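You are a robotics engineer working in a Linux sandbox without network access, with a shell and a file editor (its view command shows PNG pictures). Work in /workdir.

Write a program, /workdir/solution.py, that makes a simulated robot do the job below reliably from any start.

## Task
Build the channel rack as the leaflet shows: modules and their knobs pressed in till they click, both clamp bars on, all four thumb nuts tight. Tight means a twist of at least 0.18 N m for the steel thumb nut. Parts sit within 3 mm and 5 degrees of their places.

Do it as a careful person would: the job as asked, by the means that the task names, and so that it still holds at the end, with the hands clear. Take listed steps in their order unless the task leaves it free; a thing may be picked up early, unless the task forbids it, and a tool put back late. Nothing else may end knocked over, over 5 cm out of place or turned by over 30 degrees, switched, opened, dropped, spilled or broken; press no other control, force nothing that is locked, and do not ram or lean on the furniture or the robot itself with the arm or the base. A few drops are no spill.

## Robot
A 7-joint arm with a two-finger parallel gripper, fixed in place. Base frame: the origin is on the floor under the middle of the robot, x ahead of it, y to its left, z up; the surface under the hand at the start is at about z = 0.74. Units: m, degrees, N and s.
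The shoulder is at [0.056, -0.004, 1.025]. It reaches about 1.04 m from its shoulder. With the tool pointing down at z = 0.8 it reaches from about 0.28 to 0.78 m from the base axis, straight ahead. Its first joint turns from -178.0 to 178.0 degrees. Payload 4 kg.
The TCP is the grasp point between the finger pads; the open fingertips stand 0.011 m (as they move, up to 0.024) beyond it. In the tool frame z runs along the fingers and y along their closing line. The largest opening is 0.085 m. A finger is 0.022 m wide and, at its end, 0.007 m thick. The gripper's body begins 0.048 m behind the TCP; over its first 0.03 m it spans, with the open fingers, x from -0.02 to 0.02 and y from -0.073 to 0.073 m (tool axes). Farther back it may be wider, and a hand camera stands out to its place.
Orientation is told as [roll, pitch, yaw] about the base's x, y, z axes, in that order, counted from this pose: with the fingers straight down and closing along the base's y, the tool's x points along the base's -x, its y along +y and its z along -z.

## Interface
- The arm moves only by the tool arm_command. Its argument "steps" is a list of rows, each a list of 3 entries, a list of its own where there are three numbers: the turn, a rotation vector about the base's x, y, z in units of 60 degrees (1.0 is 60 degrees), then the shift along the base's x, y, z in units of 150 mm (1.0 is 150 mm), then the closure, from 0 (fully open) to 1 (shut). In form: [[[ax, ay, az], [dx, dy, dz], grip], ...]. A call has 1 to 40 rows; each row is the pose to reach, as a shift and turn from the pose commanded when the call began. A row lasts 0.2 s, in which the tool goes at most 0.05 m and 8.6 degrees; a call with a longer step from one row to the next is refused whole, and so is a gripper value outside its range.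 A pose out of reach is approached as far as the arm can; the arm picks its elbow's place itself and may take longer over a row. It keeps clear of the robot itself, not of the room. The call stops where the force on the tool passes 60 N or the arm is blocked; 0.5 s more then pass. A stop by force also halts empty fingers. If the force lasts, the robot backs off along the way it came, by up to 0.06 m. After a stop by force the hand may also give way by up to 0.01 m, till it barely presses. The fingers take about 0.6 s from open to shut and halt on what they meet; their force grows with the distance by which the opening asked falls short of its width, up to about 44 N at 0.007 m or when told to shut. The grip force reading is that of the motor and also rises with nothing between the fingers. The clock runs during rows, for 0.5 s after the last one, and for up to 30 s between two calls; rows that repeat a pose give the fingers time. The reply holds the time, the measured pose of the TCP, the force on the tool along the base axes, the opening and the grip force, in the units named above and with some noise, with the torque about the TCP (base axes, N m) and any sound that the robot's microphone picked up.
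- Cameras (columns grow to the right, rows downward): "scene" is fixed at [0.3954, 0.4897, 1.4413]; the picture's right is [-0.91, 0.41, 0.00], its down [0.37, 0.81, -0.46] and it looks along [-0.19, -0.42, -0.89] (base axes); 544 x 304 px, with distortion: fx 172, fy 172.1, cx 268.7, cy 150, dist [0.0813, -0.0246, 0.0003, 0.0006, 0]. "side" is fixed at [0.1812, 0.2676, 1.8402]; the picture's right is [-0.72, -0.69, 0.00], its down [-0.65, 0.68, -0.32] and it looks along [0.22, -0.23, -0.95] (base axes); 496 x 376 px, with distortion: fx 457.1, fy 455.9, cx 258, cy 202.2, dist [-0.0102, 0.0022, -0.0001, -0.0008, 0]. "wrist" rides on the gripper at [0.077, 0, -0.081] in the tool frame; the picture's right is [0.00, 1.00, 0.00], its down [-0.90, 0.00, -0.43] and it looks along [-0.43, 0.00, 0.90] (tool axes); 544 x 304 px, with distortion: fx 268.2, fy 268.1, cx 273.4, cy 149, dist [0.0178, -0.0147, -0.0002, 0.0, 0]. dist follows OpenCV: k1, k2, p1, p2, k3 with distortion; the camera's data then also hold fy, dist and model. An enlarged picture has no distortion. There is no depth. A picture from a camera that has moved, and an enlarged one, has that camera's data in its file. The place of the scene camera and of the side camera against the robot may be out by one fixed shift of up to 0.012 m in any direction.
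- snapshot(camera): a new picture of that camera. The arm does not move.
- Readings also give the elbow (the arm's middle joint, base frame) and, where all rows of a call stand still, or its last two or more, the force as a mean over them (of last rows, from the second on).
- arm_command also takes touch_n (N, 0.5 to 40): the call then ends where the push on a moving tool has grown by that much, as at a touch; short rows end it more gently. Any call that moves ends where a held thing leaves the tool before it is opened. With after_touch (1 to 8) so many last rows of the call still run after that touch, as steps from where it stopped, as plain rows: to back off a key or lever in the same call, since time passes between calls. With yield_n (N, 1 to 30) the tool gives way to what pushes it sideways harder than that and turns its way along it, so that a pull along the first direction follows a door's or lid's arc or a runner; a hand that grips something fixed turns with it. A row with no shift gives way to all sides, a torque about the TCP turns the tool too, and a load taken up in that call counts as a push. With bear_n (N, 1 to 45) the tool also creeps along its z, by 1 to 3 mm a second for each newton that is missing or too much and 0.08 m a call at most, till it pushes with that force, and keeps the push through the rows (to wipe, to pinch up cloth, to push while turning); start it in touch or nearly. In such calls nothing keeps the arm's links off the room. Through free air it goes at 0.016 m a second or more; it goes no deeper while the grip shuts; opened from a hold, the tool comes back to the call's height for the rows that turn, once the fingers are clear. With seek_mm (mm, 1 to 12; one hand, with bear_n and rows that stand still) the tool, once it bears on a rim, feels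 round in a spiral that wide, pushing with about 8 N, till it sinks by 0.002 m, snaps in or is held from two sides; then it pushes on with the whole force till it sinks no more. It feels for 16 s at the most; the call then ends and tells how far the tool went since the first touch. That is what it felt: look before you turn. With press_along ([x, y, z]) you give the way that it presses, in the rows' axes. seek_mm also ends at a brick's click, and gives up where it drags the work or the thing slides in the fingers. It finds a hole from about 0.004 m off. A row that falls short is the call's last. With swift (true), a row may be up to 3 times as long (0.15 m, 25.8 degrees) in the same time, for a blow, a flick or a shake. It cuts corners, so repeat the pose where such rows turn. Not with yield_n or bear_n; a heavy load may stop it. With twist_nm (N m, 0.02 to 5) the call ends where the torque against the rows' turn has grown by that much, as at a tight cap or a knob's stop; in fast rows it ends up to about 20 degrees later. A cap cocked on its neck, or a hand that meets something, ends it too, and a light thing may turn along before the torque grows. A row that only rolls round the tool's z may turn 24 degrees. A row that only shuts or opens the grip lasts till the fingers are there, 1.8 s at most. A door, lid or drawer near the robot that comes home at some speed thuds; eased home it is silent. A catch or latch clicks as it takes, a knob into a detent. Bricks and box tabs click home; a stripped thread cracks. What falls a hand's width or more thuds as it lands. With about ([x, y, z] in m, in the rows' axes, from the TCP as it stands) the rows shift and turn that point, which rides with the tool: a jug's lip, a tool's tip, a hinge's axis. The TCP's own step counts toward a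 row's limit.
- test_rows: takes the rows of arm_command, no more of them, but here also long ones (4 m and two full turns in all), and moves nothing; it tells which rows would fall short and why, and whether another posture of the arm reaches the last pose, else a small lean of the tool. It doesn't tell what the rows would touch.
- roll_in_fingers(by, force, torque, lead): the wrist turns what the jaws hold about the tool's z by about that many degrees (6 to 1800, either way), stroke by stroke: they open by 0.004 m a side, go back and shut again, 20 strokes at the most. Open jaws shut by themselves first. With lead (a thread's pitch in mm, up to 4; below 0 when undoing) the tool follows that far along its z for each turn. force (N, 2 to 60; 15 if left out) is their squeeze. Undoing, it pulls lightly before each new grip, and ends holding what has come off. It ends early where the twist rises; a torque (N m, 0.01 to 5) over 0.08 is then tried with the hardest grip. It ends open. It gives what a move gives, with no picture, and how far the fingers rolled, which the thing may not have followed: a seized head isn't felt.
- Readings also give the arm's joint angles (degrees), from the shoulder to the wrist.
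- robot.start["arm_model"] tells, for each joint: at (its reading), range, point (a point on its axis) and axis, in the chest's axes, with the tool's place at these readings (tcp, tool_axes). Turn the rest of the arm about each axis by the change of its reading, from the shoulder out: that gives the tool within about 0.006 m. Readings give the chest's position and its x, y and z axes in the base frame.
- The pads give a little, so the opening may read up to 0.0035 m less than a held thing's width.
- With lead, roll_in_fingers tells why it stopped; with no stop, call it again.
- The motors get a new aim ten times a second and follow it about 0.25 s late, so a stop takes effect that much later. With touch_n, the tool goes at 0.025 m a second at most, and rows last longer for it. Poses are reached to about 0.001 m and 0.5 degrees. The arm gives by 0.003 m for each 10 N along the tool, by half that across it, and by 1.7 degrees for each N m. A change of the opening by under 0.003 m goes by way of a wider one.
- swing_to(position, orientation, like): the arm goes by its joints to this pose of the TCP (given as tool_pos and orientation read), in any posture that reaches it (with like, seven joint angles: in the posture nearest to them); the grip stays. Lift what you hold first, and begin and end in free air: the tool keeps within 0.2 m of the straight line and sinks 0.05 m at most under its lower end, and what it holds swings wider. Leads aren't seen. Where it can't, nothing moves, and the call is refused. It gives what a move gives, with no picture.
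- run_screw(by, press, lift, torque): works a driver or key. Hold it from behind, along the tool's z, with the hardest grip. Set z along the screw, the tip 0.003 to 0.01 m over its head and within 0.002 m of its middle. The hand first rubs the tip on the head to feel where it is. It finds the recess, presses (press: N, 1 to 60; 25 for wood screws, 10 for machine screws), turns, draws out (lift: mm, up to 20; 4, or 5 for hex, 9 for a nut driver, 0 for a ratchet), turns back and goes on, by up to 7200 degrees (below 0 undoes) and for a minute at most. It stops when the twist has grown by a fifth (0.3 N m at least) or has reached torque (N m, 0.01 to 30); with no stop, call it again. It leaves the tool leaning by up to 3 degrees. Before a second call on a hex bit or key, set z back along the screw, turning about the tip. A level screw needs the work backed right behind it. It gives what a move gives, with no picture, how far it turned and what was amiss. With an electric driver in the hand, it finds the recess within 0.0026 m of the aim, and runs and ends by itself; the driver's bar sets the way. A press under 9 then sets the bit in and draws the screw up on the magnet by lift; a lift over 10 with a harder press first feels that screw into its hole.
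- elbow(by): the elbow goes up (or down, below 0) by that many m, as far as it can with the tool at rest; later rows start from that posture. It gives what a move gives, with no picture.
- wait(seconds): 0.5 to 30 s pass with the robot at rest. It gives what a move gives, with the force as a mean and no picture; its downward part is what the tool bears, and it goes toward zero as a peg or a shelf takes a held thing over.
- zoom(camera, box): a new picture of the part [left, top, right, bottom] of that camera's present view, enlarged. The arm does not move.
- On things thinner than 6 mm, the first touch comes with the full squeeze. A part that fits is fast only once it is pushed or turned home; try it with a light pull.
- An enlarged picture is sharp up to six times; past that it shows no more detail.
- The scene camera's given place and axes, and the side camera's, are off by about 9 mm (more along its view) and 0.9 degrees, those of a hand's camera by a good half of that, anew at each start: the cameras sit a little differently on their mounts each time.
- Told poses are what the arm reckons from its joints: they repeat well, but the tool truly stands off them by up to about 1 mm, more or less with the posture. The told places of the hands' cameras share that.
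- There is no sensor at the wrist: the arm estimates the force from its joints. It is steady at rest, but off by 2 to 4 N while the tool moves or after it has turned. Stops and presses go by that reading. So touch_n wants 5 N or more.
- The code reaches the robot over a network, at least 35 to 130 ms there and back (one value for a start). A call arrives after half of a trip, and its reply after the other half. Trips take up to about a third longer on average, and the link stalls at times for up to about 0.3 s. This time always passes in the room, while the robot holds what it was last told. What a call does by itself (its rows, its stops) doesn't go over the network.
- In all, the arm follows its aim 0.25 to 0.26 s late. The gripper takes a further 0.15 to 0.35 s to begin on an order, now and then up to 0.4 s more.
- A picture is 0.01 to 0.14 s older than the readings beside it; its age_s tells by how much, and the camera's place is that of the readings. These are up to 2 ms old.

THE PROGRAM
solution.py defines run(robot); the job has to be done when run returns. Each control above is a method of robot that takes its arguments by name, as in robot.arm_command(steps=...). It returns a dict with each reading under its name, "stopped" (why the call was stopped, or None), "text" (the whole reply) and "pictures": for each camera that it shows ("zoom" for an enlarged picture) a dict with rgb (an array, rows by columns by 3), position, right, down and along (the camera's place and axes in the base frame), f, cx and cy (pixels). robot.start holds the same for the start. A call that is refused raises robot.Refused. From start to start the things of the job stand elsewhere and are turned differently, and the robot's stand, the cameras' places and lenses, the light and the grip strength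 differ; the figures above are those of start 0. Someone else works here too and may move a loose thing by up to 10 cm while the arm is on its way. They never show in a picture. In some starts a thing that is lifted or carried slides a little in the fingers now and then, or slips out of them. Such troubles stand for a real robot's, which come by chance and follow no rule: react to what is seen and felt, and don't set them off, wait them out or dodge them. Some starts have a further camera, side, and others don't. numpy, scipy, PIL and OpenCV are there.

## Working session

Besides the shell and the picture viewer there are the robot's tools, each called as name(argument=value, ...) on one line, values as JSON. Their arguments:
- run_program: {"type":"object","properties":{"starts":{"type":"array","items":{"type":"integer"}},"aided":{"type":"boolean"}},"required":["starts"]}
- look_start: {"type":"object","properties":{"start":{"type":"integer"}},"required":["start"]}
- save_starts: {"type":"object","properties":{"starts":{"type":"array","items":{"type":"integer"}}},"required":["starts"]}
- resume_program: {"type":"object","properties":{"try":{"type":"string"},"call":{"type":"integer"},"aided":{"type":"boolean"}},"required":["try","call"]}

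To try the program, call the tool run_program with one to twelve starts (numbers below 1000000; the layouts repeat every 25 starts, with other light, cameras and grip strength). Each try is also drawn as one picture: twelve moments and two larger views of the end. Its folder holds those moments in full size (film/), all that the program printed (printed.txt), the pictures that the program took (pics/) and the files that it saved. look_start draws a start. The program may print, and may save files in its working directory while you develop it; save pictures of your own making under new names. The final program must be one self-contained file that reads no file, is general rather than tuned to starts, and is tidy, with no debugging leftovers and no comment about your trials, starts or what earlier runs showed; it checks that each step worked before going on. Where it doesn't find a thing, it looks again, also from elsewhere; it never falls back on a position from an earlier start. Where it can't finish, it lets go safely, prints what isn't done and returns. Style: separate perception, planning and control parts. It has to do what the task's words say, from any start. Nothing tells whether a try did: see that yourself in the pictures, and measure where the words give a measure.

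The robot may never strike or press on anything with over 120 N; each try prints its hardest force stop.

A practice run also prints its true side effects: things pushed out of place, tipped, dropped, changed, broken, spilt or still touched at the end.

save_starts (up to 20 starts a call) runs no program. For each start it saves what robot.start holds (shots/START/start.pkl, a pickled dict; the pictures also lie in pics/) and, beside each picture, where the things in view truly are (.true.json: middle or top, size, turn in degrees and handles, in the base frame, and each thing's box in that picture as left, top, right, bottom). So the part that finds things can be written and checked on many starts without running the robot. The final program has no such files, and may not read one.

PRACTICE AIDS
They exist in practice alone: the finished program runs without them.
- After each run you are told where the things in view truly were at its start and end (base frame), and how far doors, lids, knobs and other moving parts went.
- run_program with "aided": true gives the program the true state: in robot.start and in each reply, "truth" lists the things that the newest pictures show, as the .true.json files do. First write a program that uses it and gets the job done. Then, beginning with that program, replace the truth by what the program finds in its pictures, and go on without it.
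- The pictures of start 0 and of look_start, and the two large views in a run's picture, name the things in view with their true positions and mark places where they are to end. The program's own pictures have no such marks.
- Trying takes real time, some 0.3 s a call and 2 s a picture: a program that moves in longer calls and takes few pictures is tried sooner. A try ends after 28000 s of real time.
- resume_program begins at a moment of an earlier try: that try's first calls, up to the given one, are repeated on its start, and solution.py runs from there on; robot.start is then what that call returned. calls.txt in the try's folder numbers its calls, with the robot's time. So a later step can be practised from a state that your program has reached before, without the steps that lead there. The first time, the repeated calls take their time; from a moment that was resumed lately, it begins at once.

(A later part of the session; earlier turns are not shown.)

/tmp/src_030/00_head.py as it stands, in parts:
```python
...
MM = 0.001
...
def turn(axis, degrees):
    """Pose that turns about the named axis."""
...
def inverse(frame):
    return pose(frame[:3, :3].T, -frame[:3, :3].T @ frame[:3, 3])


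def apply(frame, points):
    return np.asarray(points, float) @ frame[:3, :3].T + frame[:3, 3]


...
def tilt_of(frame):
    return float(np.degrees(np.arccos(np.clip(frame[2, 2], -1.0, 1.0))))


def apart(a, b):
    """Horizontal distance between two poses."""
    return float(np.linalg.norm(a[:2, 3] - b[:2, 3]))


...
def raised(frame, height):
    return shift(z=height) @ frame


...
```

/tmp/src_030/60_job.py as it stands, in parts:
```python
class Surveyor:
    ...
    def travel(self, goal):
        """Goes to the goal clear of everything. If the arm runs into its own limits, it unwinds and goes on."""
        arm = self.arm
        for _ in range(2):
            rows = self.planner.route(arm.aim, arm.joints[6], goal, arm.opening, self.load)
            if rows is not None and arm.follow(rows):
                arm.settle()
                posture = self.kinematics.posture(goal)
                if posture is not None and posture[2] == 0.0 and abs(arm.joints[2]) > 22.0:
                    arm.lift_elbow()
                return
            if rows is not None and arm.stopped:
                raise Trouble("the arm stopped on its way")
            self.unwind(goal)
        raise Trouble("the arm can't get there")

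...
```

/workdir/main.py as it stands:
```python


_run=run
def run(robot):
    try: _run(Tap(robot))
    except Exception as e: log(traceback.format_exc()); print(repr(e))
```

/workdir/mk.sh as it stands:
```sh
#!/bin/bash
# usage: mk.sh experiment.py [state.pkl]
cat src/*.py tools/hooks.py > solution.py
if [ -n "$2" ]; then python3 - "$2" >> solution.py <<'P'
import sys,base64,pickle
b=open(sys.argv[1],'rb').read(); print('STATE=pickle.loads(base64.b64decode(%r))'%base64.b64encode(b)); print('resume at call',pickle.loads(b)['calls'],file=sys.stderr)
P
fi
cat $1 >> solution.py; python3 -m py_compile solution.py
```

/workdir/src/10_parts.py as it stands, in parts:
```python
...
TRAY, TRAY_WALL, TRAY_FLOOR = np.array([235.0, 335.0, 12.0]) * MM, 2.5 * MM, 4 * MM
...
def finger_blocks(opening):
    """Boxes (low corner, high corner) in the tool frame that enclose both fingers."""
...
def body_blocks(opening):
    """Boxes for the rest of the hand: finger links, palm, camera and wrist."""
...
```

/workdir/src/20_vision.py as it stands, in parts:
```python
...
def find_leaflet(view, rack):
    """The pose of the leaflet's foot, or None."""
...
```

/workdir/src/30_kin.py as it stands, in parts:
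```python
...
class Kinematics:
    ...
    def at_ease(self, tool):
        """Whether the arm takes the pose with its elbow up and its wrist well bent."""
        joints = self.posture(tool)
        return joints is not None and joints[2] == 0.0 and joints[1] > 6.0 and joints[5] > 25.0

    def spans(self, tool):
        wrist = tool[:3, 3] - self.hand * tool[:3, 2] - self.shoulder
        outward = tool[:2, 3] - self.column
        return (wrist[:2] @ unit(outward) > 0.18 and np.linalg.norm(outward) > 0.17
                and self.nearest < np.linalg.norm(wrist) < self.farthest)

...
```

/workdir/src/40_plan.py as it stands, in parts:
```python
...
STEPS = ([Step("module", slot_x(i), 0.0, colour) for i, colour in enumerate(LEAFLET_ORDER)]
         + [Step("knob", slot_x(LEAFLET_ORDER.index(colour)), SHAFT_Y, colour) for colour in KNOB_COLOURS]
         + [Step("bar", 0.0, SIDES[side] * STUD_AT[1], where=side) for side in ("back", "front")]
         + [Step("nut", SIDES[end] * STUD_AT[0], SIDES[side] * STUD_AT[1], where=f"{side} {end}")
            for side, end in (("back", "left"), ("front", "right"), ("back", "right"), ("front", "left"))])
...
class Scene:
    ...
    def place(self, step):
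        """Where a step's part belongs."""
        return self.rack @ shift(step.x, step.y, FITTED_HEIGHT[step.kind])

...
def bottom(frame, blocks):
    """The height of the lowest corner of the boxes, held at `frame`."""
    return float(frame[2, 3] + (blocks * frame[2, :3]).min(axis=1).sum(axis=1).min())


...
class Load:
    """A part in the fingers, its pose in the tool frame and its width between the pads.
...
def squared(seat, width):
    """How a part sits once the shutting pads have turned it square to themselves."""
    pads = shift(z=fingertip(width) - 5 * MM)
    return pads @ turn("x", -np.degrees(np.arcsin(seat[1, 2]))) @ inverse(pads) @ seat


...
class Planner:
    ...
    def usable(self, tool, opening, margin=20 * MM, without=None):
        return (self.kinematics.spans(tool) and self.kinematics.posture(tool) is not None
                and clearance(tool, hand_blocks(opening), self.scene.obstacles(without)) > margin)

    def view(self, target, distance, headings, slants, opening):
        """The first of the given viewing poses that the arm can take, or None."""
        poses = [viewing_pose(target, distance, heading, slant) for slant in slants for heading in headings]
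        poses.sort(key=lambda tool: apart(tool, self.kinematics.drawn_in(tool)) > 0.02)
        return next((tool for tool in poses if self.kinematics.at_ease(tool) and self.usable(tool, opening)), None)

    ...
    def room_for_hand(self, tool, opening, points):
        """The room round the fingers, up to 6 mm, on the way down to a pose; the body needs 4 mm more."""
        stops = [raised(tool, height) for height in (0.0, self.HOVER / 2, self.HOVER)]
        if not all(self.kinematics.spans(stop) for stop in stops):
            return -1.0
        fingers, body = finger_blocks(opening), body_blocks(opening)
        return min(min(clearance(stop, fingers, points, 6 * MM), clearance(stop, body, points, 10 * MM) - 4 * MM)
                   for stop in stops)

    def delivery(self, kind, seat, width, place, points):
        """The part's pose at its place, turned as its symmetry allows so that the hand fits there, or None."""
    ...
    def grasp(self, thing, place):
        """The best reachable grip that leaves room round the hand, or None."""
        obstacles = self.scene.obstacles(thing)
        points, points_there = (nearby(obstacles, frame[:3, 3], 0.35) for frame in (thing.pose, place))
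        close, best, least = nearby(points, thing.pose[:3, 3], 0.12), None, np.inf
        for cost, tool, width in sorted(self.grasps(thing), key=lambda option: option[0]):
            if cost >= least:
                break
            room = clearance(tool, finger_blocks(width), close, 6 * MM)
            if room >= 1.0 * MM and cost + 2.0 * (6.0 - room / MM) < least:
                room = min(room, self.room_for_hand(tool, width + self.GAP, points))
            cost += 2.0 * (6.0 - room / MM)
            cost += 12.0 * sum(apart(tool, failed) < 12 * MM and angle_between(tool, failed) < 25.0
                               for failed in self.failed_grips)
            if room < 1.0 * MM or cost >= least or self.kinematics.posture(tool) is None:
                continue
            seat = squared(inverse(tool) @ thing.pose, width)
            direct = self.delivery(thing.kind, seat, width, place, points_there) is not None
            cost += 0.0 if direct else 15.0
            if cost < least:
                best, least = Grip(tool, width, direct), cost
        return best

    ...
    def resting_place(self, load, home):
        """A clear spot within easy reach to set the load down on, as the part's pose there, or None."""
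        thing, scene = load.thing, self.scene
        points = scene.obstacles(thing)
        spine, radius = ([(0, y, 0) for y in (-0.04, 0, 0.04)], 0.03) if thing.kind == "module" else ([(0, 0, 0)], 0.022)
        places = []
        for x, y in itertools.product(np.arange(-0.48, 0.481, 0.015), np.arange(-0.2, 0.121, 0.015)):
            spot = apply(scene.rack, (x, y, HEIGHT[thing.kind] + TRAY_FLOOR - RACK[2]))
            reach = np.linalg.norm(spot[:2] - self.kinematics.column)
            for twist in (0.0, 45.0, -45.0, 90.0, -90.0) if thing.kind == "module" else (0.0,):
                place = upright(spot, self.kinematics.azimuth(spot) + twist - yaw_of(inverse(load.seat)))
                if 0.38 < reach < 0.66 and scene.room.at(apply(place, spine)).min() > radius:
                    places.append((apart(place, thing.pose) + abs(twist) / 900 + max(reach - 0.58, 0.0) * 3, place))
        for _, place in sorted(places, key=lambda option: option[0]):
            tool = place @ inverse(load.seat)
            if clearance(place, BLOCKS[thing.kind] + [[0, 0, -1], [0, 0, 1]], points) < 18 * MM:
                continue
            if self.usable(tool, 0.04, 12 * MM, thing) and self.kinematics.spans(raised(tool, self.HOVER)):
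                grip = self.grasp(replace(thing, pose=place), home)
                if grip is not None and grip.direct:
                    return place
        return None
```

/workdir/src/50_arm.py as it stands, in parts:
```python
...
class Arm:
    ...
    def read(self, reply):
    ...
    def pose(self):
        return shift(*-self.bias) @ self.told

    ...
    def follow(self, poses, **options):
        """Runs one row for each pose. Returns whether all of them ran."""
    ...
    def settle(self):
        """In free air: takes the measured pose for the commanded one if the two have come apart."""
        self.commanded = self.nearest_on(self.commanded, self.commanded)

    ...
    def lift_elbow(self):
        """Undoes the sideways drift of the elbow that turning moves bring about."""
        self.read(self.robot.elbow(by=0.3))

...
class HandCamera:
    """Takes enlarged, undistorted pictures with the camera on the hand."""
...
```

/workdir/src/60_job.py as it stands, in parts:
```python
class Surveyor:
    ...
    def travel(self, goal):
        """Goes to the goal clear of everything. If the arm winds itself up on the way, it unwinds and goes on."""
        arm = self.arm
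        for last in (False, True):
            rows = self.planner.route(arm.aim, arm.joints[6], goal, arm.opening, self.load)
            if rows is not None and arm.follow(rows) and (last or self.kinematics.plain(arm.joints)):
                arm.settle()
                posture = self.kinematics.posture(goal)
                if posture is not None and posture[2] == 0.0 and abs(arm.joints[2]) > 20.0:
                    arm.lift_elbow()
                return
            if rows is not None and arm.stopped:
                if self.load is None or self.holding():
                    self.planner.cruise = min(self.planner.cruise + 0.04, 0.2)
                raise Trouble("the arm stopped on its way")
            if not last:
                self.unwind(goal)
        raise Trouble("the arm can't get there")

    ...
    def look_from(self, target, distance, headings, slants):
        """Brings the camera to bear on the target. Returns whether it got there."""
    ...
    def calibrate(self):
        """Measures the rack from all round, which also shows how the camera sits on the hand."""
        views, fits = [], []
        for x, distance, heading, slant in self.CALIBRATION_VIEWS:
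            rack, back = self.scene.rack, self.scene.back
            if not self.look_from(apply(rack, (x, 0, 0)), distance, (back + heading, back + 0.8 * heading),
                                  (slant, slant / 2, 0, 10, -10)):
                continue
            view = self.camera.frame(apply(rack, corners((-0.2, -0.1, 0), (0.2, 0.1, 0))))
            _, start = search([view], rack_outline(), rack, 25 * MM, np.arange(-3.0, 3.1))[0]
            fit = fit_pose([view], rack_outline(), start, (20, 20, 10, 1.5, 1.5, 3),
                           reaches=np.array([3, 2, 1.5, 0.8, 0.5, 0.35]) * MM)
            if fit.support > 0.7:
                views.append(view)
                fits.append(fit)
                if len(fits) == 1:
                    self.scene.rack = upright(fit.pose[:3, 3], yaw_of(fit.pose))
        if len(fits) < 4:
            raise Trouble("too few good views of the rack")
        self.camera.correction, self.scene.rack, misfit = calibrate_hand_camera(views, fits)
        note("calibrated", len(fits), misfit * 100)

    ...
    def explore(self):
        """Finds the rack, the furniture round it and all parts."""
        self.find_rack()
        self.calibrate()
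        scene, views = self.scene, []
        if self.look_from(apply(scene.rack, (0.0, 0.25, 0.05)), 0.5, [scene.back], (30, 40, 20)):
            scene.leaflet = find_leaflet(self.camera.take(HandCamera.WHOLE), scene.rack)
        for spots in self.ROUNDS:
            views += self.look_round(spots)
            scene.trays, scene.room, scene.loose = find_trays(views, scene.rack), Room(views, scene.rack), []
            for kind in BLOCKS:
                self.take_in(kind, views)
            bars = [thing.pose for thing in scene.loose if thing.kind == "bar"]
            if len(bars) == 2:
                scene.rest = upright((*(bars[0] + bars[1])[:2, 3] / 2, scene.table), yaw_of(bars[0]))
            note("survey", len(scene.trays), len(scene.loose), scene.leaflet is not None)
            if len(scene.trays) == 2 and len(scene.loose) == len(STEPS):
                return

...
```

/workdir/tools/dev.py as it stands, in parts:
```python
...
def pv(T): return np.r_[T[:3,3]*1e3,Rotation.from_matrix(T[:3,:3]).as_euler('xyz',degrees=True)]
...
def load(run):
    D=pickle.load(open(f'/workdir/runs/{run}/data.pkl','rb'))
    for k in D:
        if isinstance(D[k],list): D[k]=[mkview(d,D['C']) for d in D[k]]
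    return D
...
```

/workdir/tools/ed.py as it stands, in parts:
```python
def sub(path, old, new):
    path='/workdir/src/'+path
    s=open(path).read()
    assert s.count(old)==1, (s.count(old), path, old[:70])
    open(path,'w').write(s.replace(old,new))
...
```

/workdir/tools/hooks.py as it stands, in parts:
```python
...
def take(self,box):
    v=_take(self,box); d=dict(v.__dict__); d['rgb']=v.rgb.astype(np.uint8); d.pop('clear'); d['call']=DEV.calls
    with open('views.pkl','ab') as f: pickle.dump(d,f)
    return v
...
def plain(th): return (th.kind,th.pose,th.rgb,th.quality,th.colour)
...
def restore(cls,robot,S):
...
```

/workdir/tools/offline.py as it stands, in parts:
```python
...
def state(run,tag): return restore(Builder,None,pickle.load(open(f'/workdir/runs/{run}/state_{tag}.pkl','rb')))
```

```bash
cd /workdir && cat src/70_build.py tools/hooks.py tools/offline.py tools/drops.py
```

```text
class Builder(Handler):
    """Fits the parts to the rack, step by step, and checks each step."""

    ATTEMPTS = 8
    NUT_OPENING, SNUG_TWIST = 2 * NUT_RADIUS + 8 * MM, 0.26

    def __init__(self, robot):
        super().__init__(robot)
        self.nut_homes = {}

    def fetch(self, step):
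        """Gets the step's part into the fingers, held so that it can be fitted."""
        for _ in range(3):
            if self.pick(self.locate(step), self.scene.place(step)).direct:
                return
            self.set_down(self.scene.place(step))
        raise Trouble("no grip on it suits its place")

    def sight(self, step, place):
        """Corrects a pose on the rack by what the camera sees of the rack from here."""
        scene = self.scene
        if step.kind == "knob":
            expected = scene.rack @ shift(step.x, 0.0, PLATE[2])
            view = self.mask(self.camera.frame(extent("knob", place, 25 * MM)))
            fit = measure(joined(dial_outline, plate_outline), view, expected, 3 * MM, (2, 2, 0.2, 0.1, 0.1, 0.3))
        else:
            expected, fit = scene.rack, self.fit_rack(self.camera.take(HandCamera.WHOLE))
        note("rack", None, fit, expected)
        if fit.support < 0.5:
            raise Trouble("the rack is not where it was seen")
        seen = fit.pose @ inverse(expected) @ place
        return upright(seen[:3, 3], yaw_of(seen))

    def approach(self, step, height):
        """Holds the load above its place and measures both. Returns the part's pose when it is home."""
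        load, scene = self.load, self.scene
        for _ in range(3):
            place = self.planner.delivery(step.kind, load.seat, load.width, scene.place(step), scene.obstacles(load.thing))
            if place is None:
                raise Trouble("there is no room for the hand at the rack")
            self.travel(raised(place, height) @ inverse(load.seat))
            if self.check_load() < 5 * MM:
                break
        home = self.sight(step, place)
        self.arm.sounds = ""
        return home

    def clicked(self):
        return "snap" in self.arm.sounds or "click" in self.arm.sounds

    def height_over(self, home):
        return (self.arm.pose @ self.load.seat)[2, 3] - home[2, 3]

    def fit_module(self, step):
        """Feeds the module in with its foot swung forward, past the connector, and presses till it clicks."""
        home = self.approach(step, MODULE_HEIGHT + 22 * MM)
        self.arm.move(raised(home, 54 * MM) @ inverse(self.load.seat), speed=0.05)
        left = self.lower(raised(home, 38 * MM), 10.0)
        note("entered", left, self.arm.force)
        if left > 9 * MM:
            self.arm.seek(3 * MM, 10.0)
            note("sought", self.height_over(home))
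            if self.height_over(home) > 49 * MM:
                raise Trouble("it does not enter its slot")
        tilted = home @ shift(0.0, -0.4 * MM, -17 * MM) @ turn("x", -2.2) @ shift(z=17 * MM)
        self.lower(raised(tilted, 20 * MM), 13.0)
        left = self.lower(raised(tilted, 7 * MM), 11.0)
        note("inner", left, self.arm.force)
        if left > 5 * MM:
            raise Trouble("it has caught in its slot")
        self.lower(raised(home, -8 * MM), 15.0)
        note("pressed", self.height_over(home), self.arm.sounds.strip(), self.arm.force)
        for _ in range(2):
            if not self.clicked() and self.height_over(home) < 4 * MM:
                self.lower(raised(home, -16 * MM), 14.0, speed=0.012)
                note("pressed harder", self.height_over(home), self.arm.sounds.strip(), self.arm.force)
        if not self.clicked():
            raise Trouble("it did not click")
        return home

    def fit_knob(self, step):
        home = self.approach(step, 40 * MM)
        self.arm.move(raised(home, 14 * MM) @ inverse(self.load.seat), speed=0.04)
        self.lower(raised(home, -8 * MM), 7.0, speed=0.012)
        note("entered", self.height_over(home), self.arm.sounds.strip(), self.arm.force)
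        if not self.clicked():
            self.arm.seek(2.5 * MM, 14.0)
            note("sought", self.height_over(home), self.arm.sounds.strip())
        if not self.clicked():
            raise Trouble("it did not click")
        return home

    def fit_bar(self, step):
        home = self.approach(step, 55 * MM)
        self.arm.move(raised(home, 28 * MM) @ inverse(self.load.seat), speed=0.04)
        self.lower(raised(home, -6 * MM), 7.0, speed=0.012)
        self.check_load()
        note("lowered", self.height_over(home), self.arm.force)
        if self.height_over(home) > 2 * MM:
            self.arm.seek(5 * MM, 10.0)
            self.check_load()
            note("sought", self.height_over(home))
        if self.height_over(home) > 2 * MM:
            raise Trouble("it does not go onto the studs")
        return home

    def fit_nut(self, step):
        """Sets the nut on its stud, where it sinks as far as the start of the thread."""
        home = self.approach(step, 45 * MM)
        self.arm.move(raised(home, 17 * MM) @ inverse(self.load.seat), speed=0.04)
        self.lower(home, 6.0, speed=0.012)
        note("lowered", self.height_over(home), self.arm.force)
        if self.height_over(home) > 10.5 * MM:
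            self.arm.seek(2.5 * MM, 10.0)
            note("sought", self.height_over(home))
        if not 3.5 * MM < self.height_over(home) < 10.5 * MM:
            raise Trouble("it does not go onto the stud")
        return raised(home, self.height_over(home))

    def fit(self, step):
        """Fits the load, lets go and looks whether it has stayed in its place."""
        thing = self.load.thing
        home = {"module": self.fit_module, "knob": self.fit_knob, "bar": self.fit_bar, "nut": self.fit_nut}[step.kind](step)
        self.let_go()
        view = self.camera.frame(extent(step.kind, home))
        radius = (0.0, 3 * MM) if step.kind == "bar" else 3 * MM
        fit = measure(outline_of(thing), view, home, radius, (2, 2, 0.3, 0.1, 0.1, 0.5))
        note("seated", thing, fit, home)
        if not self.clicked() and (fit.support < 0.5 or apart(fit.pose, home) > 2.5 * MM):
            raise Mislaid("it has not stayed in its place", thing)
        thing.pose = home if step.kind == "nut" else self.scene.place(step)
        self.scene.loose.remove(thing)
        self.scene.fitted[step] = thing

    def gauge_nut(self, step):
        """How far a nut has still to go down its stud. The first look, before it is turned, fixes its axis."""
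        nut = self.scene.fitted[step]
        self.arm.prepare_opening(self.NUT_OPENING)
        self.travel(self.planner.nut_grip(raised(nut.pose, 25 * MM), self.scene.back))
        view = self.camera.frame(extent("nut", nut.pose, 14 * MM))
        if step in self.nut_homes:
            fit = max((fit_pose([view], nut_outline, raised(self.nut_homes[step], height), (0.2, 0.2, 2, 0.01, 0.01, 0.01),
                                reaches=FINE) for height in np.arange(-1.0, 8.0) * MM), key=lambda fit: fit.support)
        else:
            fit = measure(nut_outline, view, nut.pose, 3 * MM, (3, 3, 0.01, 0.01, 0.01, 0.01))
        note("gauged", nut, fit, nut.pose)
        if fit.support < 0.6:
            self.nut_homes.pop(step, None)
            self.scene.loose.append(self.scene.fitted.pop(step))
            raise Mislaid("it is not on its stud", nut)
        return fit.pose[2, 3] - self.nut_homes.setdefault(step, raised(fit.pose, -THREAD_TRAVEL))[2, 3]

    def grip_slips(self, tool):
        """Turns on slowly with the hardest grip. The jaws ride up over a corner only if the nut stays behind."""
        arm, openings = self.arm, []
        arm.roll(tool)
        arm.set_opening(0.0)
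        for angle in np.arange(0.0, 43.0, 7.0):
            arm.roll(tool @ turn("z", angle))
            openings.append(arm.opening)
        arm.set_opening(self.NUT_OPENING)
        note("openings", np.array(openings) * 1e3)
        return np.max(openings - np.minimum.accumulate(openings)) > 0.45 * MM

    def tighten(self, step):
        """Runs the nut down, stroke by stroke, till the twist is reached and the hardest grip slips on it."""
        arm, height = self.arm, self.gauge_nut(step)
        home = self.nut_homes[step]
        sweep = self.planner.sweep(home, self.NUT_OPENING, self.scene.fitted[step])
        if sweep is None:
            raise Trouble("there is no room to turn it")
        heading, angle = sweep
        note("sweep", wrap(heading - self.scene.back), angle)
        self.travel(self.planner.nut_grip(raised(home, height + 20 * MM), heading))
        if arm.feel(self.planner.nut_grip(raised(home, height), heading), 7.0) > 3 * MM:
            raise Trouble("the fingers met something")
        tight = False
        while not tight and height > -2.5 * THREAD_PITCH:
            tool = self.planner.nut_grip(raised(home, max(height - 0.3 * MM, 0.0)), heading)
            arm.roll(tool)
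            arm.set_opening(0.0)
            if abs(arm.opening - 2 * NUT_RADIUS) > 3 * MM:
                raise Trouble("the fingers missed it")
            resisted = not arm.roll(tool @ turn("z", angle), twist_nm=self.SNUG_TWIST)
            height -= THREAD_PITCH * max(abs(wrap(heading - yaw_of(arm.aim))), 45.0) / 360.0
            arm.set_opening(self.NUT_OPENING)
            tight = resisted and self.grip_slips(tool)
        note("run down", height, tight)
        arm.move(raised(arm.aim, 30 * MM))
        if not tight or self.gauge_nut(step) > 2 * MM:
            raise Trouble("it is not tight on the bar")

    def recover(self, step, trouble, attempt):
        """Gets back to a known state after a trouble: a part that is gone is looked for, one that is held is taken anew."""
        mislaid = trouble.thing if isinstance(trouble, Mislaid) else None
        if self.load and not self.holding():
            mislaid = self.load.thing
            mislaid.pose, self.load = self.arm.pose @ self.load.seat, None
            note("LOST", mislaid, pv(mislaid.pose), pv(inverse(self.scene.rack) @ mislaid.pose), self.arm.sounds.strip()[-20:])
        self.back_off()
        if mislaid in self.scene.loose:
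            self.scene.loose.remove(mislaid)
            self.search_near(mislaid.kind, mislaid.pose[:3, 3])
        elif self.load and attempt % 2 == 0:
            self.set_down(self.scene.place(step))

    def carry_out(self, step):
        trouble = None
        for attempt in range(self.ATTEMPTS):
            try:
                if trouble:
                    self.recover(step, trouble, attempt)
                if step not in self.scene.fitted:
                    if self.load is None:
                        self.fetch(step)
                    self.fit(step)
                if step.kind == "nut":
                    self.tighten(step)
                return
            except Trouble as error:
                trouble = error
                print(f"{step}: {trouble}")
                note("TROUBLE", step, trouble)
        raise Impasse(f"{self.ATTEMPTS} attempts failed")

    def withdraw(self):
        """Sets down what is still held and takes the hand clear of the table."""
        with contextlib.suppress(Trouble):
            if not self.holding():
                self.load = None
            self.back_off()
            if self.load:
                self.set_down(self.scene.rack)
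        with contextlib.suppress(Trouble):
            self.travel(self.planner.recess(self.scene.rack))


def run(robot):
    builder, left = Builder(robot), list(STEPS)
    try:
        builder.explore()
        save(builder, "survey")
        while left:
            builder.carry_out(left[0])
            save(builder, str(left[0]).replace(" ", ""))
            left.pop(0)
    except (Trouble, Impasse, robot.Refused) as reason:
        print(f"Stopped: {reason}.")
        builder.scene and builder.scene.room and save(builder, "fail")
    if builder.scene:
        builder.withdraw()
    print("Not done: " + ", ".join(map(str, left)) + "." if left else "The rack is built.")
# ---- development hooks ----
import time,pickle,base64,re,traceback
np.set_printoptions(precision=2,suppress=True,linewidth=200)
def pv(T): return np.r_[T[:3,3]*1e3,Rotation.from_matrix(T[:3,:3]).as_euler('xyz',degrees=True)]
class DEV: calls=0; t=0.0; views=[]; verbose=False
def log(*a): print(f'[{DEV.calls} {DEV.t:.0f}s]',*a,file=open('log.txt','a'))
class Tap:
    def __init__(s,robot): s.r=robot; s.start=robot.start; s.Refused=robot.Refused
    def __getattr__(s,name):
        def call(**k):
            r=getattr(s.r,name)(**k); DEV.calls+=1; DEV.t=r.get('t',DEV.t); DEV.reply=r
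            if name not in('zoom','snapshot'):
                o={a:b for a,b in k.items() if a!='steps'}
                extra=' '.join(l for l in r['text'].split('\n') if not re.match(r'(t|tool_pos|orientation|wrist_force|moment|gripper_width|grasp_force|joint angles|elbow|chest position|chest axes|mean force|joints allow[^:]*):',l))
                extra=re.sub(r'stopped in row.*','',extra)
                if DEV.verbose or (extra and name!='elbow' and 'snap' not in extra) or (r.get('stopped') and not re.search('as much as was asked|by the amount asked',r['stopped'])): log(name,len(k.get('steps',[])),o,'pos',np.array(r.get('tool_pos',[0]))*1e3,'F',r.get('mean force',r.get('wrist_force')),'M',r.get('moment'),'w',r.get('gripper_width'),'|',str(r.get('stopped'))[:75],'|',extra)
                j=r.get('joint angles')
                if j is not None and not Kinematics.plain(j): log('ODD',name,j)
            return r
        return call
_take=HandCamera.take
def take(self,box):
    v=_take(self,box); d=dict(v.__dict__); d['rgb']=v.rgb.astype(np.uint8); d.pop('clear'); d['call']=DEV.calls
    with open('views.pkl','ab') as f: pickle.dump(d,f)
    return v
HandCamera.take=take
def note(tag,*a):
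    if len(a)==3 and isinstance(a[1],Fit):
        log(tag,a[0],'d',to_twist(inverse(a[2])@a[1].pose)*([1e3]*3+[57.3]*3),f'sup {a[1].support:.2f} seen {a[1].seen:.2f}')
        with open('fits.pkl','ab') as f: pickle.dump((DEV.calls,tag,None if a[0] is None else a[0].kind,a[1].pose,a[2]),f)
    else: log(tag,*[round(x*1e3,1) if isinstance(x,float) and abs(x)<.2 else x for x in a])
def plain(th): return (th.kind,th.pose,th.rgb,th.quality,th.colour)
def save(w,tag):
    sc=w.scene
    S=dict(homes={STEPS.index(k):v for k,v in w.nut_homes.items()},calls=DEV.calls,C=w.camera.correction,rack=sc.rack,leaflet=sc.leaflet,trays=sc.trays,rest=sc.rest,loose=[plain(t) for t in sc.loose],fitted=[(STEPS.index(k),plain(t)) for k,t in sc.fitted.items()],
           bias=w.arm.bias,commanded=w.arm.commanded,closure=w.arm.closure,load=None if w.load is None else (plain(w.load.thing),w.load.seat,w.load.width),room=sc.room and (sc.room.frame,(sc.room.radius*1e3).clip(0,255).astype(np.uint8)),lens=(w.camera.f,w.camera.centre,w.camera.size),kin=dict(w.kinematics.__dict__),
           told=w.arm.told,opening=w.arm.opening,joints=w.arm.joints,force=w.arm.force)
    pickle.dump(S,open(f'state_{tag}.pkl','wb')); log('saved',tag)
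def restore(cls,robot,S):
    w=cls.__new__(cls); a=w.arm=Arm.__new__(Arm); a.robot=robot; K=Kinematics.__new__(Kinematics); K.__dict__.update(S['kin']); a.kinematics=w.kinematics=K
    for k in('bias','commanded','closure','told','opening','joints','force'): setattr(a,k,S[k])
    a.stopped=None; a.sounds=''; a.text=''
    c=w.camera=HandCamera.__new__(HandCamera); c.arm=a; c.correction=S['C']; c.f,c.centre,c.size=S['lens']
    sc=w.scene=Scene(S['rack']); sc.leaflet=S['leaflet']; sc.trays=S['trays']; sc.rest=S.get('rest'); sc.loose=[Thing(*t) for t in S['loose']]; sc.fitted={STEPS[t[0] if len(t)==2 else i]:Thing(*(t[1] if len(t)==2 else t)) for i,t in enumerate(S['fitted'])}
    sc.room=Room.__new__(Room); sc.room.frame,sc.room.radius=S['room'][0],S['room'][1]/1e3
    w.nut_homes={STEPS[k]:v for k,v in S.get('homes',{}).items()}
    w.planner=Planner(K,sc); w.load=None if S['load'] is None else Load(Thing(*S['load'][0]),*S['load'][1:]); DEV.calls=S['calls']
    if w.load: w.load.thing=min((t for t in sc.loose if t.kind==w.load.thing.kind),key=lambda t:apart(t.pose,w.load.thing.pose))
    return w
exec(open('/workdir/tools/dev.py').read())
_h=open('/workdir/tools/hooks.py').read()
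exec(_h[_h.index('def plain'):]); 
class DEV: calls=0
def log(*a): print(*a)
def note(*a): print(*a)
def state(run,tag): return restore(Builder,None,pickle.load(open(f'/workdir/runs/{run}/state_{tag}.pkl','rb')))
exec(open('/workdir/tools/offline.py').read())
import ast
def drops():
    out=[]
    for run in ('031_start100','031_start101','031_start103'):
        L=open(f'/workdir/runs/{run}/log.txt').read().split('\n')
        for i,l in enumerate(L):
            m=re.match(r'\[\d+ \d+s\] DROP (.*?) (\d+) (\d+) \[(.*?)\] (.*)',l)
            if m:
                name=m[1]; step=next(s for s in STEPS if str(s)==name); T=ast.literal_eval(m[5]); tag=L[i+1].split()[-1]
                out.append(dict(run=run,step=step,first=int(m[2]),last=int(m[3]),spot=np.array(m[4].split(),float)/1e3,truth=T[-1] if T else None,tag=tag))
    return out
_V={}
def drop_views(d):
    if d['run'] not in _V: _V[d['run']]=views(d['run'])
    V=[v for v in _V[d['run']] if d['first']<v.call<=d['last']]
    for v in V: v.calibrate(inverse(v.told)@v.camera)
    return V
```

```bash
cd /workdir && cat tools/ed.py tools/dev.py && python3 - <<'E'
exec(open('/workdir/tools/ed.py').read())
sub('src/60_job.py','''            if rows is not None and arm.follow(rows) and (last or self.kinematics.plain(arm.joints)):
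                arm.settle()
                posture = self.kinematics.posture(goal)
                if posture is not None and posture[2] == 0.0 and abs(arm.joints[2]) > 20.0:
                    arm.lift_elbow()
                return
            if rows is not None and arm.stopped:
''','''            if rows is not None and arm.follow(rows):
                arm.settle()
                posture = self.kinematics.posture(goal)
                if posture is not None and posture[2] == 0.0 and abs(arm.joints[2]) > 20.0:
                    arm.lift_elbow()
                if last or self.kinematics.plain(arm.joints):
                    return
            elif rows is not None and arm.stopped:
''')
sub('src/40_plan.py','''            if room < 1.0 * MM or cost >= least or self.kinematics.posture(tool) is None:
                continue
            seat = squared(inverse(tool) @ thing.pose, width)
            direct = self.delivery(thing.kind, seat, width, place, points_there) is not None
            cost += 0.0 if direct else 15.0
''','''            posture = self.kinematics.posture(tool) if room >= 1.0 * MM and cost < least else None
            if posture is None:
                continue
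            seat = squared(inverse(tool) @ thing.pose, width)
            direct = self.delivery(thing.kind, seat, width, place, points_there) is not None
            cost += 0.8 * max(30.0 - posture[5], 0.0) + (0.0 if direct else 15.0)
''')
sub('src/40_plan.py','''            if self.usable(tool, 0.04, 12 * MM, thing) and self.kinematics.spans(raised(tool, self.HOVER)):
''','''            if self.usable(tool, 0.04, 12 * MM, thing) and self.kinematics.at_ease(raised(tool, self.HOVER / 2)):
''')
sub('src/40_plan.py','''        fingers, body = finger_blocks(opening), body_blocks(opening)
        return min(''','''        fingers, body = finger_blocks(opening), body_blocks(opening)
        if bottom(tool, body) < self.scene.table + TRAY_FLOOR + 8 * MM:
            return -1.0
        return min(''')
sub('src/60_job.py','''        if self.look_from(apply(scene.rack, (0.0, 0.25, 0.05)), 0.5, [scene.back], (30, 40, 20)):
            scene.leaflet = find_leaflet(self.camera.take(HandCamera.WHOLE), scene.rack)
''','''        for distance in (0.5, 0.43, 0.37):
            if scene.leaflet is None and self.look_from(apply(scene.rack, (0.0, 0.25, 0.05)), distance, [scene.back],
                                                        (30, 40, 20, 10)):
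                scene.leaflet = find_leaflet(self.camera.take(HandCamera.WHOLE), scene.rack)
''')
sub('src/60_job.py','''(slant, slant / 2, 0, 10, -10)):''','''(slant, slant / 2, 0, 10, -10, -20, 20)):''')
E
cat > /tmp/t1.py <<'E'
exec(open('/workdir/tools/offline.py').read())
import glob
for f in sorted(glob.glob('/workdir/runs/03[01]*/state_survey.pkl')):
    w=restore(Builder,None,pickle.load(open(f,'rb'))); sc=w.scene
    o=[]
    for d in (0.5,.43,.37):
        t=w.planner.view(apply(sc.rack,(0,.25,.05)),d,[sc.back],(30,40,20,10),0.085)
        o.append(None if t is None else round(tilt_of(t@turn('x',180))-15))
    c=[w.planner.view(apply(sc.rack,(x,0,0)),dist,(sc.back+h,sc.back+.8*h),(s,s/2,0,10,-10,-20,20),.085) is not None for x,dist,h,s in w.CALIBRATION_VIEWS]
    print(f.split('/')[-2],pv(sc.rack)[[0,1,5]],o,sum(c))
E
python3 /tmp/t1.py
```

```text
def sub(path, old, new):
    path='/workdir/src/'+path
    s=open(path).read()
    assert s.count(old)==1, (s.count(old), path, old[:70])
    open(path,'w').write(s.replace(old,new))
def cut(path, start, end, new):
    path='/workdir/src/'+path
    s=open(path).read()
    assert s.count(start)==1, (s.count(start), start)
    a=s.index(start); b=s.index(end,a+1) if end else len(s)
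    open(path,'w').write(s[:a]+new+s[b:])
import glob,pickle,sys,time,os,re
exec(compile(''.join(open(f).read() for f in sorted(glob.glob('/workdir/src/*.py'))),'solution','exec'))
np.set_printoptions(precision=2,suppress=True,linewidth=200)
def pv(T): return np.r_[T[:3,3]*1e3,Rotation.from_matrix(T[:3,:3]).as_euler('xyz',degrees=True)]
def draw(view,shape=None,T=None,im=None,col=(0,255,0),k=1):
    if im is None:
        im=view.rgb.clip(0,255).astype(np.uint8)[:,:,::-1].copy()
        cs,_=cv2.findContours(1-view.clear,cv2.RETR_LIST,cv2.CHAIN_APPROX_NONE)
        cv2.drawContours(im,cs,-1,(255,0,255),1)
        if k!=1: im=cv2.resize(im,None,fx=k,fy=k,interpolation=cv2.INTER_CUBIC)
    if shape is not None:
        o=shape(apply(inverse(T),view.eye)); px,_=view.project(apply(T,o[:,:3]))
        for u,v in (px+.5)*k-.5:
            if 0<=u<im.shape[1]-1 and 0<=v<im.shape[0]-1: im[int(round(v)),int(round(u))]=col
    return im
def sheet(ims,cols,out='/workdir/view/a.png'):
    H=max(i.shape[0] for i in ims);W=max(i.shape[1] for i in ims)
    ims=[cv2.copyMakeBorder(i,0,H-i.shape[0],0,W-i.shape[1],0) for i in ims]
    while len(ims)%cols: ims.append(ims[0]*0)
    cv2.imwrite(out,np.vstack([np.hstack(ims[i:i+cols]) for i in range(0,len(ims),cols)]))
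def label(im,t): cv2.putText(im,str(t),(3,14),0,0.5,(0,0,0),3); cv2.putText(im,str(t),(3,14),0,0.5,(0,255,255),1); return im
sys.path.insert(0,'/workdir/tools'); from truth import truth
def mkview(d,C='keep'):
    v=View.__new__(View); v.__dict__.update(d); v.rgb=d['rgb'].astype(np.float32)
    v.calibrate(inverse(v.told)@v.camera if isinstance(C,str) else C); return v
def load(run):
    D=pickle.load(open(f'/workdir/runs/{run}/data.pkl','rb'))
    for k in D:
        if isinstance(D[k],list): D[k]=[mkview(d,D['C']) for d in D[k]]
    return D
def mosaic(views,F,hx=.6,hy=.33,cell=.001):
    out=None
    for v in views:
        im,ok=v.rectify(F,hx,hy,cell)
        ys,xs=(np.indices(ok.shape)-np.array(ok.shape)[:,None,None]//2)*cell
        e=apply(inverse(F),v.eye); w=np.where(ok,1/(np.hypot(xs-e[0],ys-e[1])+.01),0)
        if out is None: out=im*0; W=w*0
        out[w>W]=im[w>W]; W=np.maximum(W,w)
    return out[::-1,:,::-1].clip(0,255).astype(np.uint8).copy()
def views(run,first=0,last=10**9):
    out=[]
    with open(f'/workdir/runs/{run}/views.pkl','rb') as f:
        while True:
            try: d=pickle.load(f)
            except EOFError: break
            if first<=d['call']<=last:
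                v=mkview(d,None if np.allclose(d['told'],d['camera']) else 'keep'); out.append(v)
    return out
def fits(run):
    F=[]
    with open(f'/workdir/runs/{run}/fits.pkl','rb') as f:
        while True:
            try: F.append(pickle.load(f))
            except EOFError: break
    return F
030_start102 [ 377.4  -423.89 -133.76] [20, 20, 20] 8
030_start103 [ 584.55 -145.72  -88.95] [20, 20, 30] 8
030_start104 [ 442.38 -377.93 -135.15] [20, 20, 20] 8
030_start105 [ 360.86 -338.22 -136.02] [10, 10, 10] 8
030_start107 [ 429.48 -424.86 -137.75] [20, 30, 20] 8
030_start108 [512.39  40.06 -85.3 ] [10, 10, 20] 8
030_start109 [ 349.77 -428.09 -136.34] [20, 20, 20] 8
030_start110 [542.18 -91.89 -86.81] [10, 20, 20] 8
030_start111 [ 513.06 -105.2   -95.75] [10, 10, 20] 8
030_start112 [ 327.98 -419.55 -134.88] [10, 20, 20] 8
031_start100 [481.91 -44.91 -91.21] [10, 10, 10] 8
031_start101 [ 457.76 -394.4  -137.67] [20, 30, 20] 8
031_start103 [ 583.87 -145.29  -88.91] [20, 20, 30] 8Traceback (most recent call last):
  File "<stdin>", line 2, in <module>
  File "<string>", line 3, in sub
FileNotFoundError: [Errno 2] No such file or directory: '/workdir/src/src/60_job.py'
```

```bash
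cd /workdir && python3 - <<'E'
exec(open('/workdir/tools/ed.py').read())
sub('60_job.py','''            if rows is not None and arm.follow(rows) and (last or self.kinematics.plain(arm.joints)):
                arm.settle()
                posture = self.kinematics.posture(goal)
                if posture is not None and posture[2] == 0.0 and abs(arm.joints[2]) > 20.0:
                    arm.lift_elbow()
                return
            if rows is not None and arm.stopped:
''','''            if rows is not None and arm.follow(rows):
                arm.settle()
                posture = self.kinematics.posture(goal)
                if posture is not None and posture[2] == 0.0 and abs(arm.joints[2]) > 20.0:
                    arm.lift_elbow()
                if last or self.kinematics.plain(arm.joints):
                    return
            elif rows is not None and arm.stopped:
''')
sub('40_plan.py','''            if room < 1.0 * MM or cost >= least or self.kinematics.posture(tool) is None:
                continue
            seat = squared(inverse(tool) @ thing.pose, width)
            direct = self.delivery(thing.kind, seat, width, place, points_there) is not None
            cost += 0.0 if direct else 15.0
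''','''            posture = self.kinematics.posture(tool) if room >= 1.0 * MM and cost < least else None
            if posture is None:
                continue
            seat = squared(inverse(tool) @ thing.pose, width)
            direct = self.delivery(thing.kind, seat, width, place, points_there) is not None
            cost += 0.8 * max(30.0 - posture[5], 0.0) + (0.0 if direct else 15.0)
''')
sub('40_plan.py','''            if self.usable(tool, 0.04, 12 * MM, thing) and self.kinematics.spans(raised(tool, self.HOVER)):
''','''            if self.usable(tool, 0.04, 12 * MM, thing) and self.kinematics.at_ease(raised(tool, self.HOVER / 2)):
''')
sub('40_plan.py','''        fingers, body = finger_blocks(opening), body_blocks(opening)
        return min(''','''        fingers, body = finger_blocks(opening), body_blocks(opening)
        if bottom(tool, body) < self.scene.table + TRAY_FLOOR + 8 * MM:
            return -1.0
        return min(''')
sub('60_job.py','''        if self.look_from(apply(scene.rack, (0.0, 0.25, 0.05)), 0.5, [scene.back], (30, 40, 20)):
            scene.leaflet = find_leaflet(self.camera.take(HandCamera.WHOLE), scene.rack)
''','''        for distance in (0.5, 0.43, 0.37):
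            if scene.leaflet is None and self.look_from(apply(scene.rack, (0.0, 0.25, 0.05)), distance, [scene.back],
                                                        (30, 40, 20, 10)):
                scene.leaflet = find_leaflet(self.camera.take(HandCamera.WHOLE), scene.rack)
''')
sub('60_job.py','''(slant, slant / 2, 0, 10, -10)):''','''(slant, slant / 2, 0, 10, -10, -20, 20)):''')
E
cat > /tmp/t2.py <<'E'
exec(open('/workdir/tools/offline.py').read())
import glob
for f in sorted(glob.glob('/workdir/runs/03[01]*/state_survey.pkl')):
    w=restore(Builder,None,pickle.load(open(f,'rb'))); sc=w.scene; out=[]; t0=time.time()
    for st in STEPS:
        th=[t for t in sc.loose if (t.kind,t.colour)==(st.kind,st.colour)]
        if not th: out.append('?'); continue
        th=min(th,key=lambda t:apart(t.pose,sc.place(st)))
        g=w.planner.grasp(th,sc.place(st))
        if g is None: out.append('NONE')
        else:
            s=f'{tilt_of(g.tool@turn("x",180)):.0f}/{w.kinematics.posture(g.tool)[5]:.0f}'
            if not g.direct:
                p=w.planner.resting_place(Load(th,squared(inverse(g.tool)@th.pose,g.width),g.width),sc.place(st)); s+='R' if p is not None else 'X'
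            out.append(s)
        sc.loose.remove(th); th.pose=sc.place(st); sc.fitted[st]=th
    print(f.split('/')[-2][-3:],' '.join(out),round(time.time()-t0))
E
python3 /tmp/t2.py
```

```text
102 0/64 0/55 0/62 0/44 0/63 0/61 0/39 5/74 0/74 0/55 25/61 0/72 0/55 0/29 6/32 0/63 15/59 10/64 5/66 5
103 5/70 0/52 0/72 0/42 0/58 0/60 0/33 20/55 0/58 0/72 15/56 0/60 5/56 8/28 0/29 5/59 0/54 0/41 0/56 5
104 30/55 0/45 0/69 0/76 0/63 0/79 0/50 0/46 5/54 5/35 0/65 0/64 0/50 6/22 0/26 15/58 0/39 0/57 0/58 6
105 15/59 0/41 0/71 0/44 0/49 5/76 0/60 15/59 0/55 0/32 0/40 0/41 10/38 16/37 12/34 0/60 0/51 0/73 0/71 9
107 0/52 0/44 0/69 0/52 0/62 20/62 0/46 20/71 0/48 5/72 5/67 0/51 0/66 0/32 5/29 0/65 20/54 25/49 5/66 6
108 0/47 0/38 0/71 0/50 0/52 20/62 0/43 0/50 10/31 5/31 0/33 15/31 0/30 6/29 12/32 0/50 0/27 0/73 0/56 13
109 0/56 0/35 0/55 0/46 0/52 0/60 0/72 5/33 0/61 20/59 5/29 0/53 35/32 0/28 6/32 0/77 0/56 5/43 20/55 8
110 0/75 0/33 0/52 0/52 0/49 0/65 0/34 0/50 0/59 15/58 10/69 20/57 0/28 16/31 6/31 0/44 0/57 0/69 0/63 6
111 0/56 0/28 0/54 0/71 0/43 0/47 0/36 0/70 0/44 10/29 0/40 0/62 0/62 10/30 8/30 15/62 0/51 10/67 0/46 12
112 0/64 0/35 0/55 0/47 0/52 10/64 0/39 0/67 0/64 25/58 5/72 20/59 5/69 19/27 6/31 0/70 5/69 15/59 0/64 7
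100 0/55 0/32 0/50 0/71 5/75 5/65 0/48 5/65 5/32 0/62 0/75 0/53 5/78 19/31 12/32 NONE 10/30 5/66 0/42 15
101 10/74 0/47 10/68 0/56 0/63 15/62 0/50 45/36 15/77 0/54 5/29 0/32 0/35 0/32 0/27 0/48 0/39 0/49 0/67 11
103 5/69 0/52 0/72 0/42 0/59 0/60 0/34 20/54 0/58 0/72 15/56 0/60 5/56 8/28 0/29 5/59 0/54 0/41 0/55 5
```

```bash
cd /workdir && cat > /tmp/t3.py <<'E'
exec(open('/workdir/tools/offline.py').read())
w=state('031_start100','survey'); sc=w.scene
print(sc.leaflet is None, [pv(inverse(sc.rack)@t) for t in sc.trays])
for t in sc.loose: print(t, pv(inverse(sc.rack)@t.pose)[[0,1,2,5]], round(np.linalg.norm(t.pose[:2,3]-w.kinematics.column),3))
E
python3 /tmp/t3.py; ls runs | tail -20
```

```text
True [array([-323.25,  -31.77,  -52.76,   -0.  ,    0.  ,    1.14]), array([335.52, -19.99, -52.17,   0.  ,   0.  ,   1.19])]
yellow module [-325.17   49.48   -6.      1.25] 0.554
white module [287.46  23.77  -6.    77.3 ] 0.551
blue module [-492.68   22.62  -10.    179.66] 0.638
green module [-373.91 -113.33   -6.   -141.43] 0.458
red module [-248.93 -110.53   -6.      1.23] 0.378
purple module [-150.42  130.21  -10.    -89.41] 0.565
orange module [-253.15  173.59  -10.   -172.27] 0.635
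yellow knob [ 292.31 -210.17  -45.      0.39] 0.391
orange knob [510.35  15.34 -45.   -17.35] 0.7
red knob [439.85 -24.08 -41.     0.39] 0.621
blue knob [507.53 -75.62 -45.     0.39] 0.645
green knob [269.83 207.97 -45.   -17.34] 0.701
purple knob [ 499.49 -169.75  -45.      0.39] 0.592
nut [ 228.73 -209.12  -48.      0.39] 0.34
nut [356.73 163.29 -48.   -17.34] 0.705
nut [ 435.12 -209.71  -48.      0.39] 0.517
nut [170.36 129.71 -48.     0.07] 0.59
bar [   7.7  -114.24  -37.79    1.09] 0.312
bar [   8.78 -164.23  -37.78    1.07] 0.262
025_start6
026_start6
027_start6
028_start6
029_start18
030_start100
030_start101
030_start102
030_start103
030_start104
030_start105
030_start107
030_start108
030_start109
030_start110
030_start111
030_start112
031_start100
031_start101
031_start103
```

```bash
cd /workdir && ./mk.sh main.py
```

```text
(no output)
```

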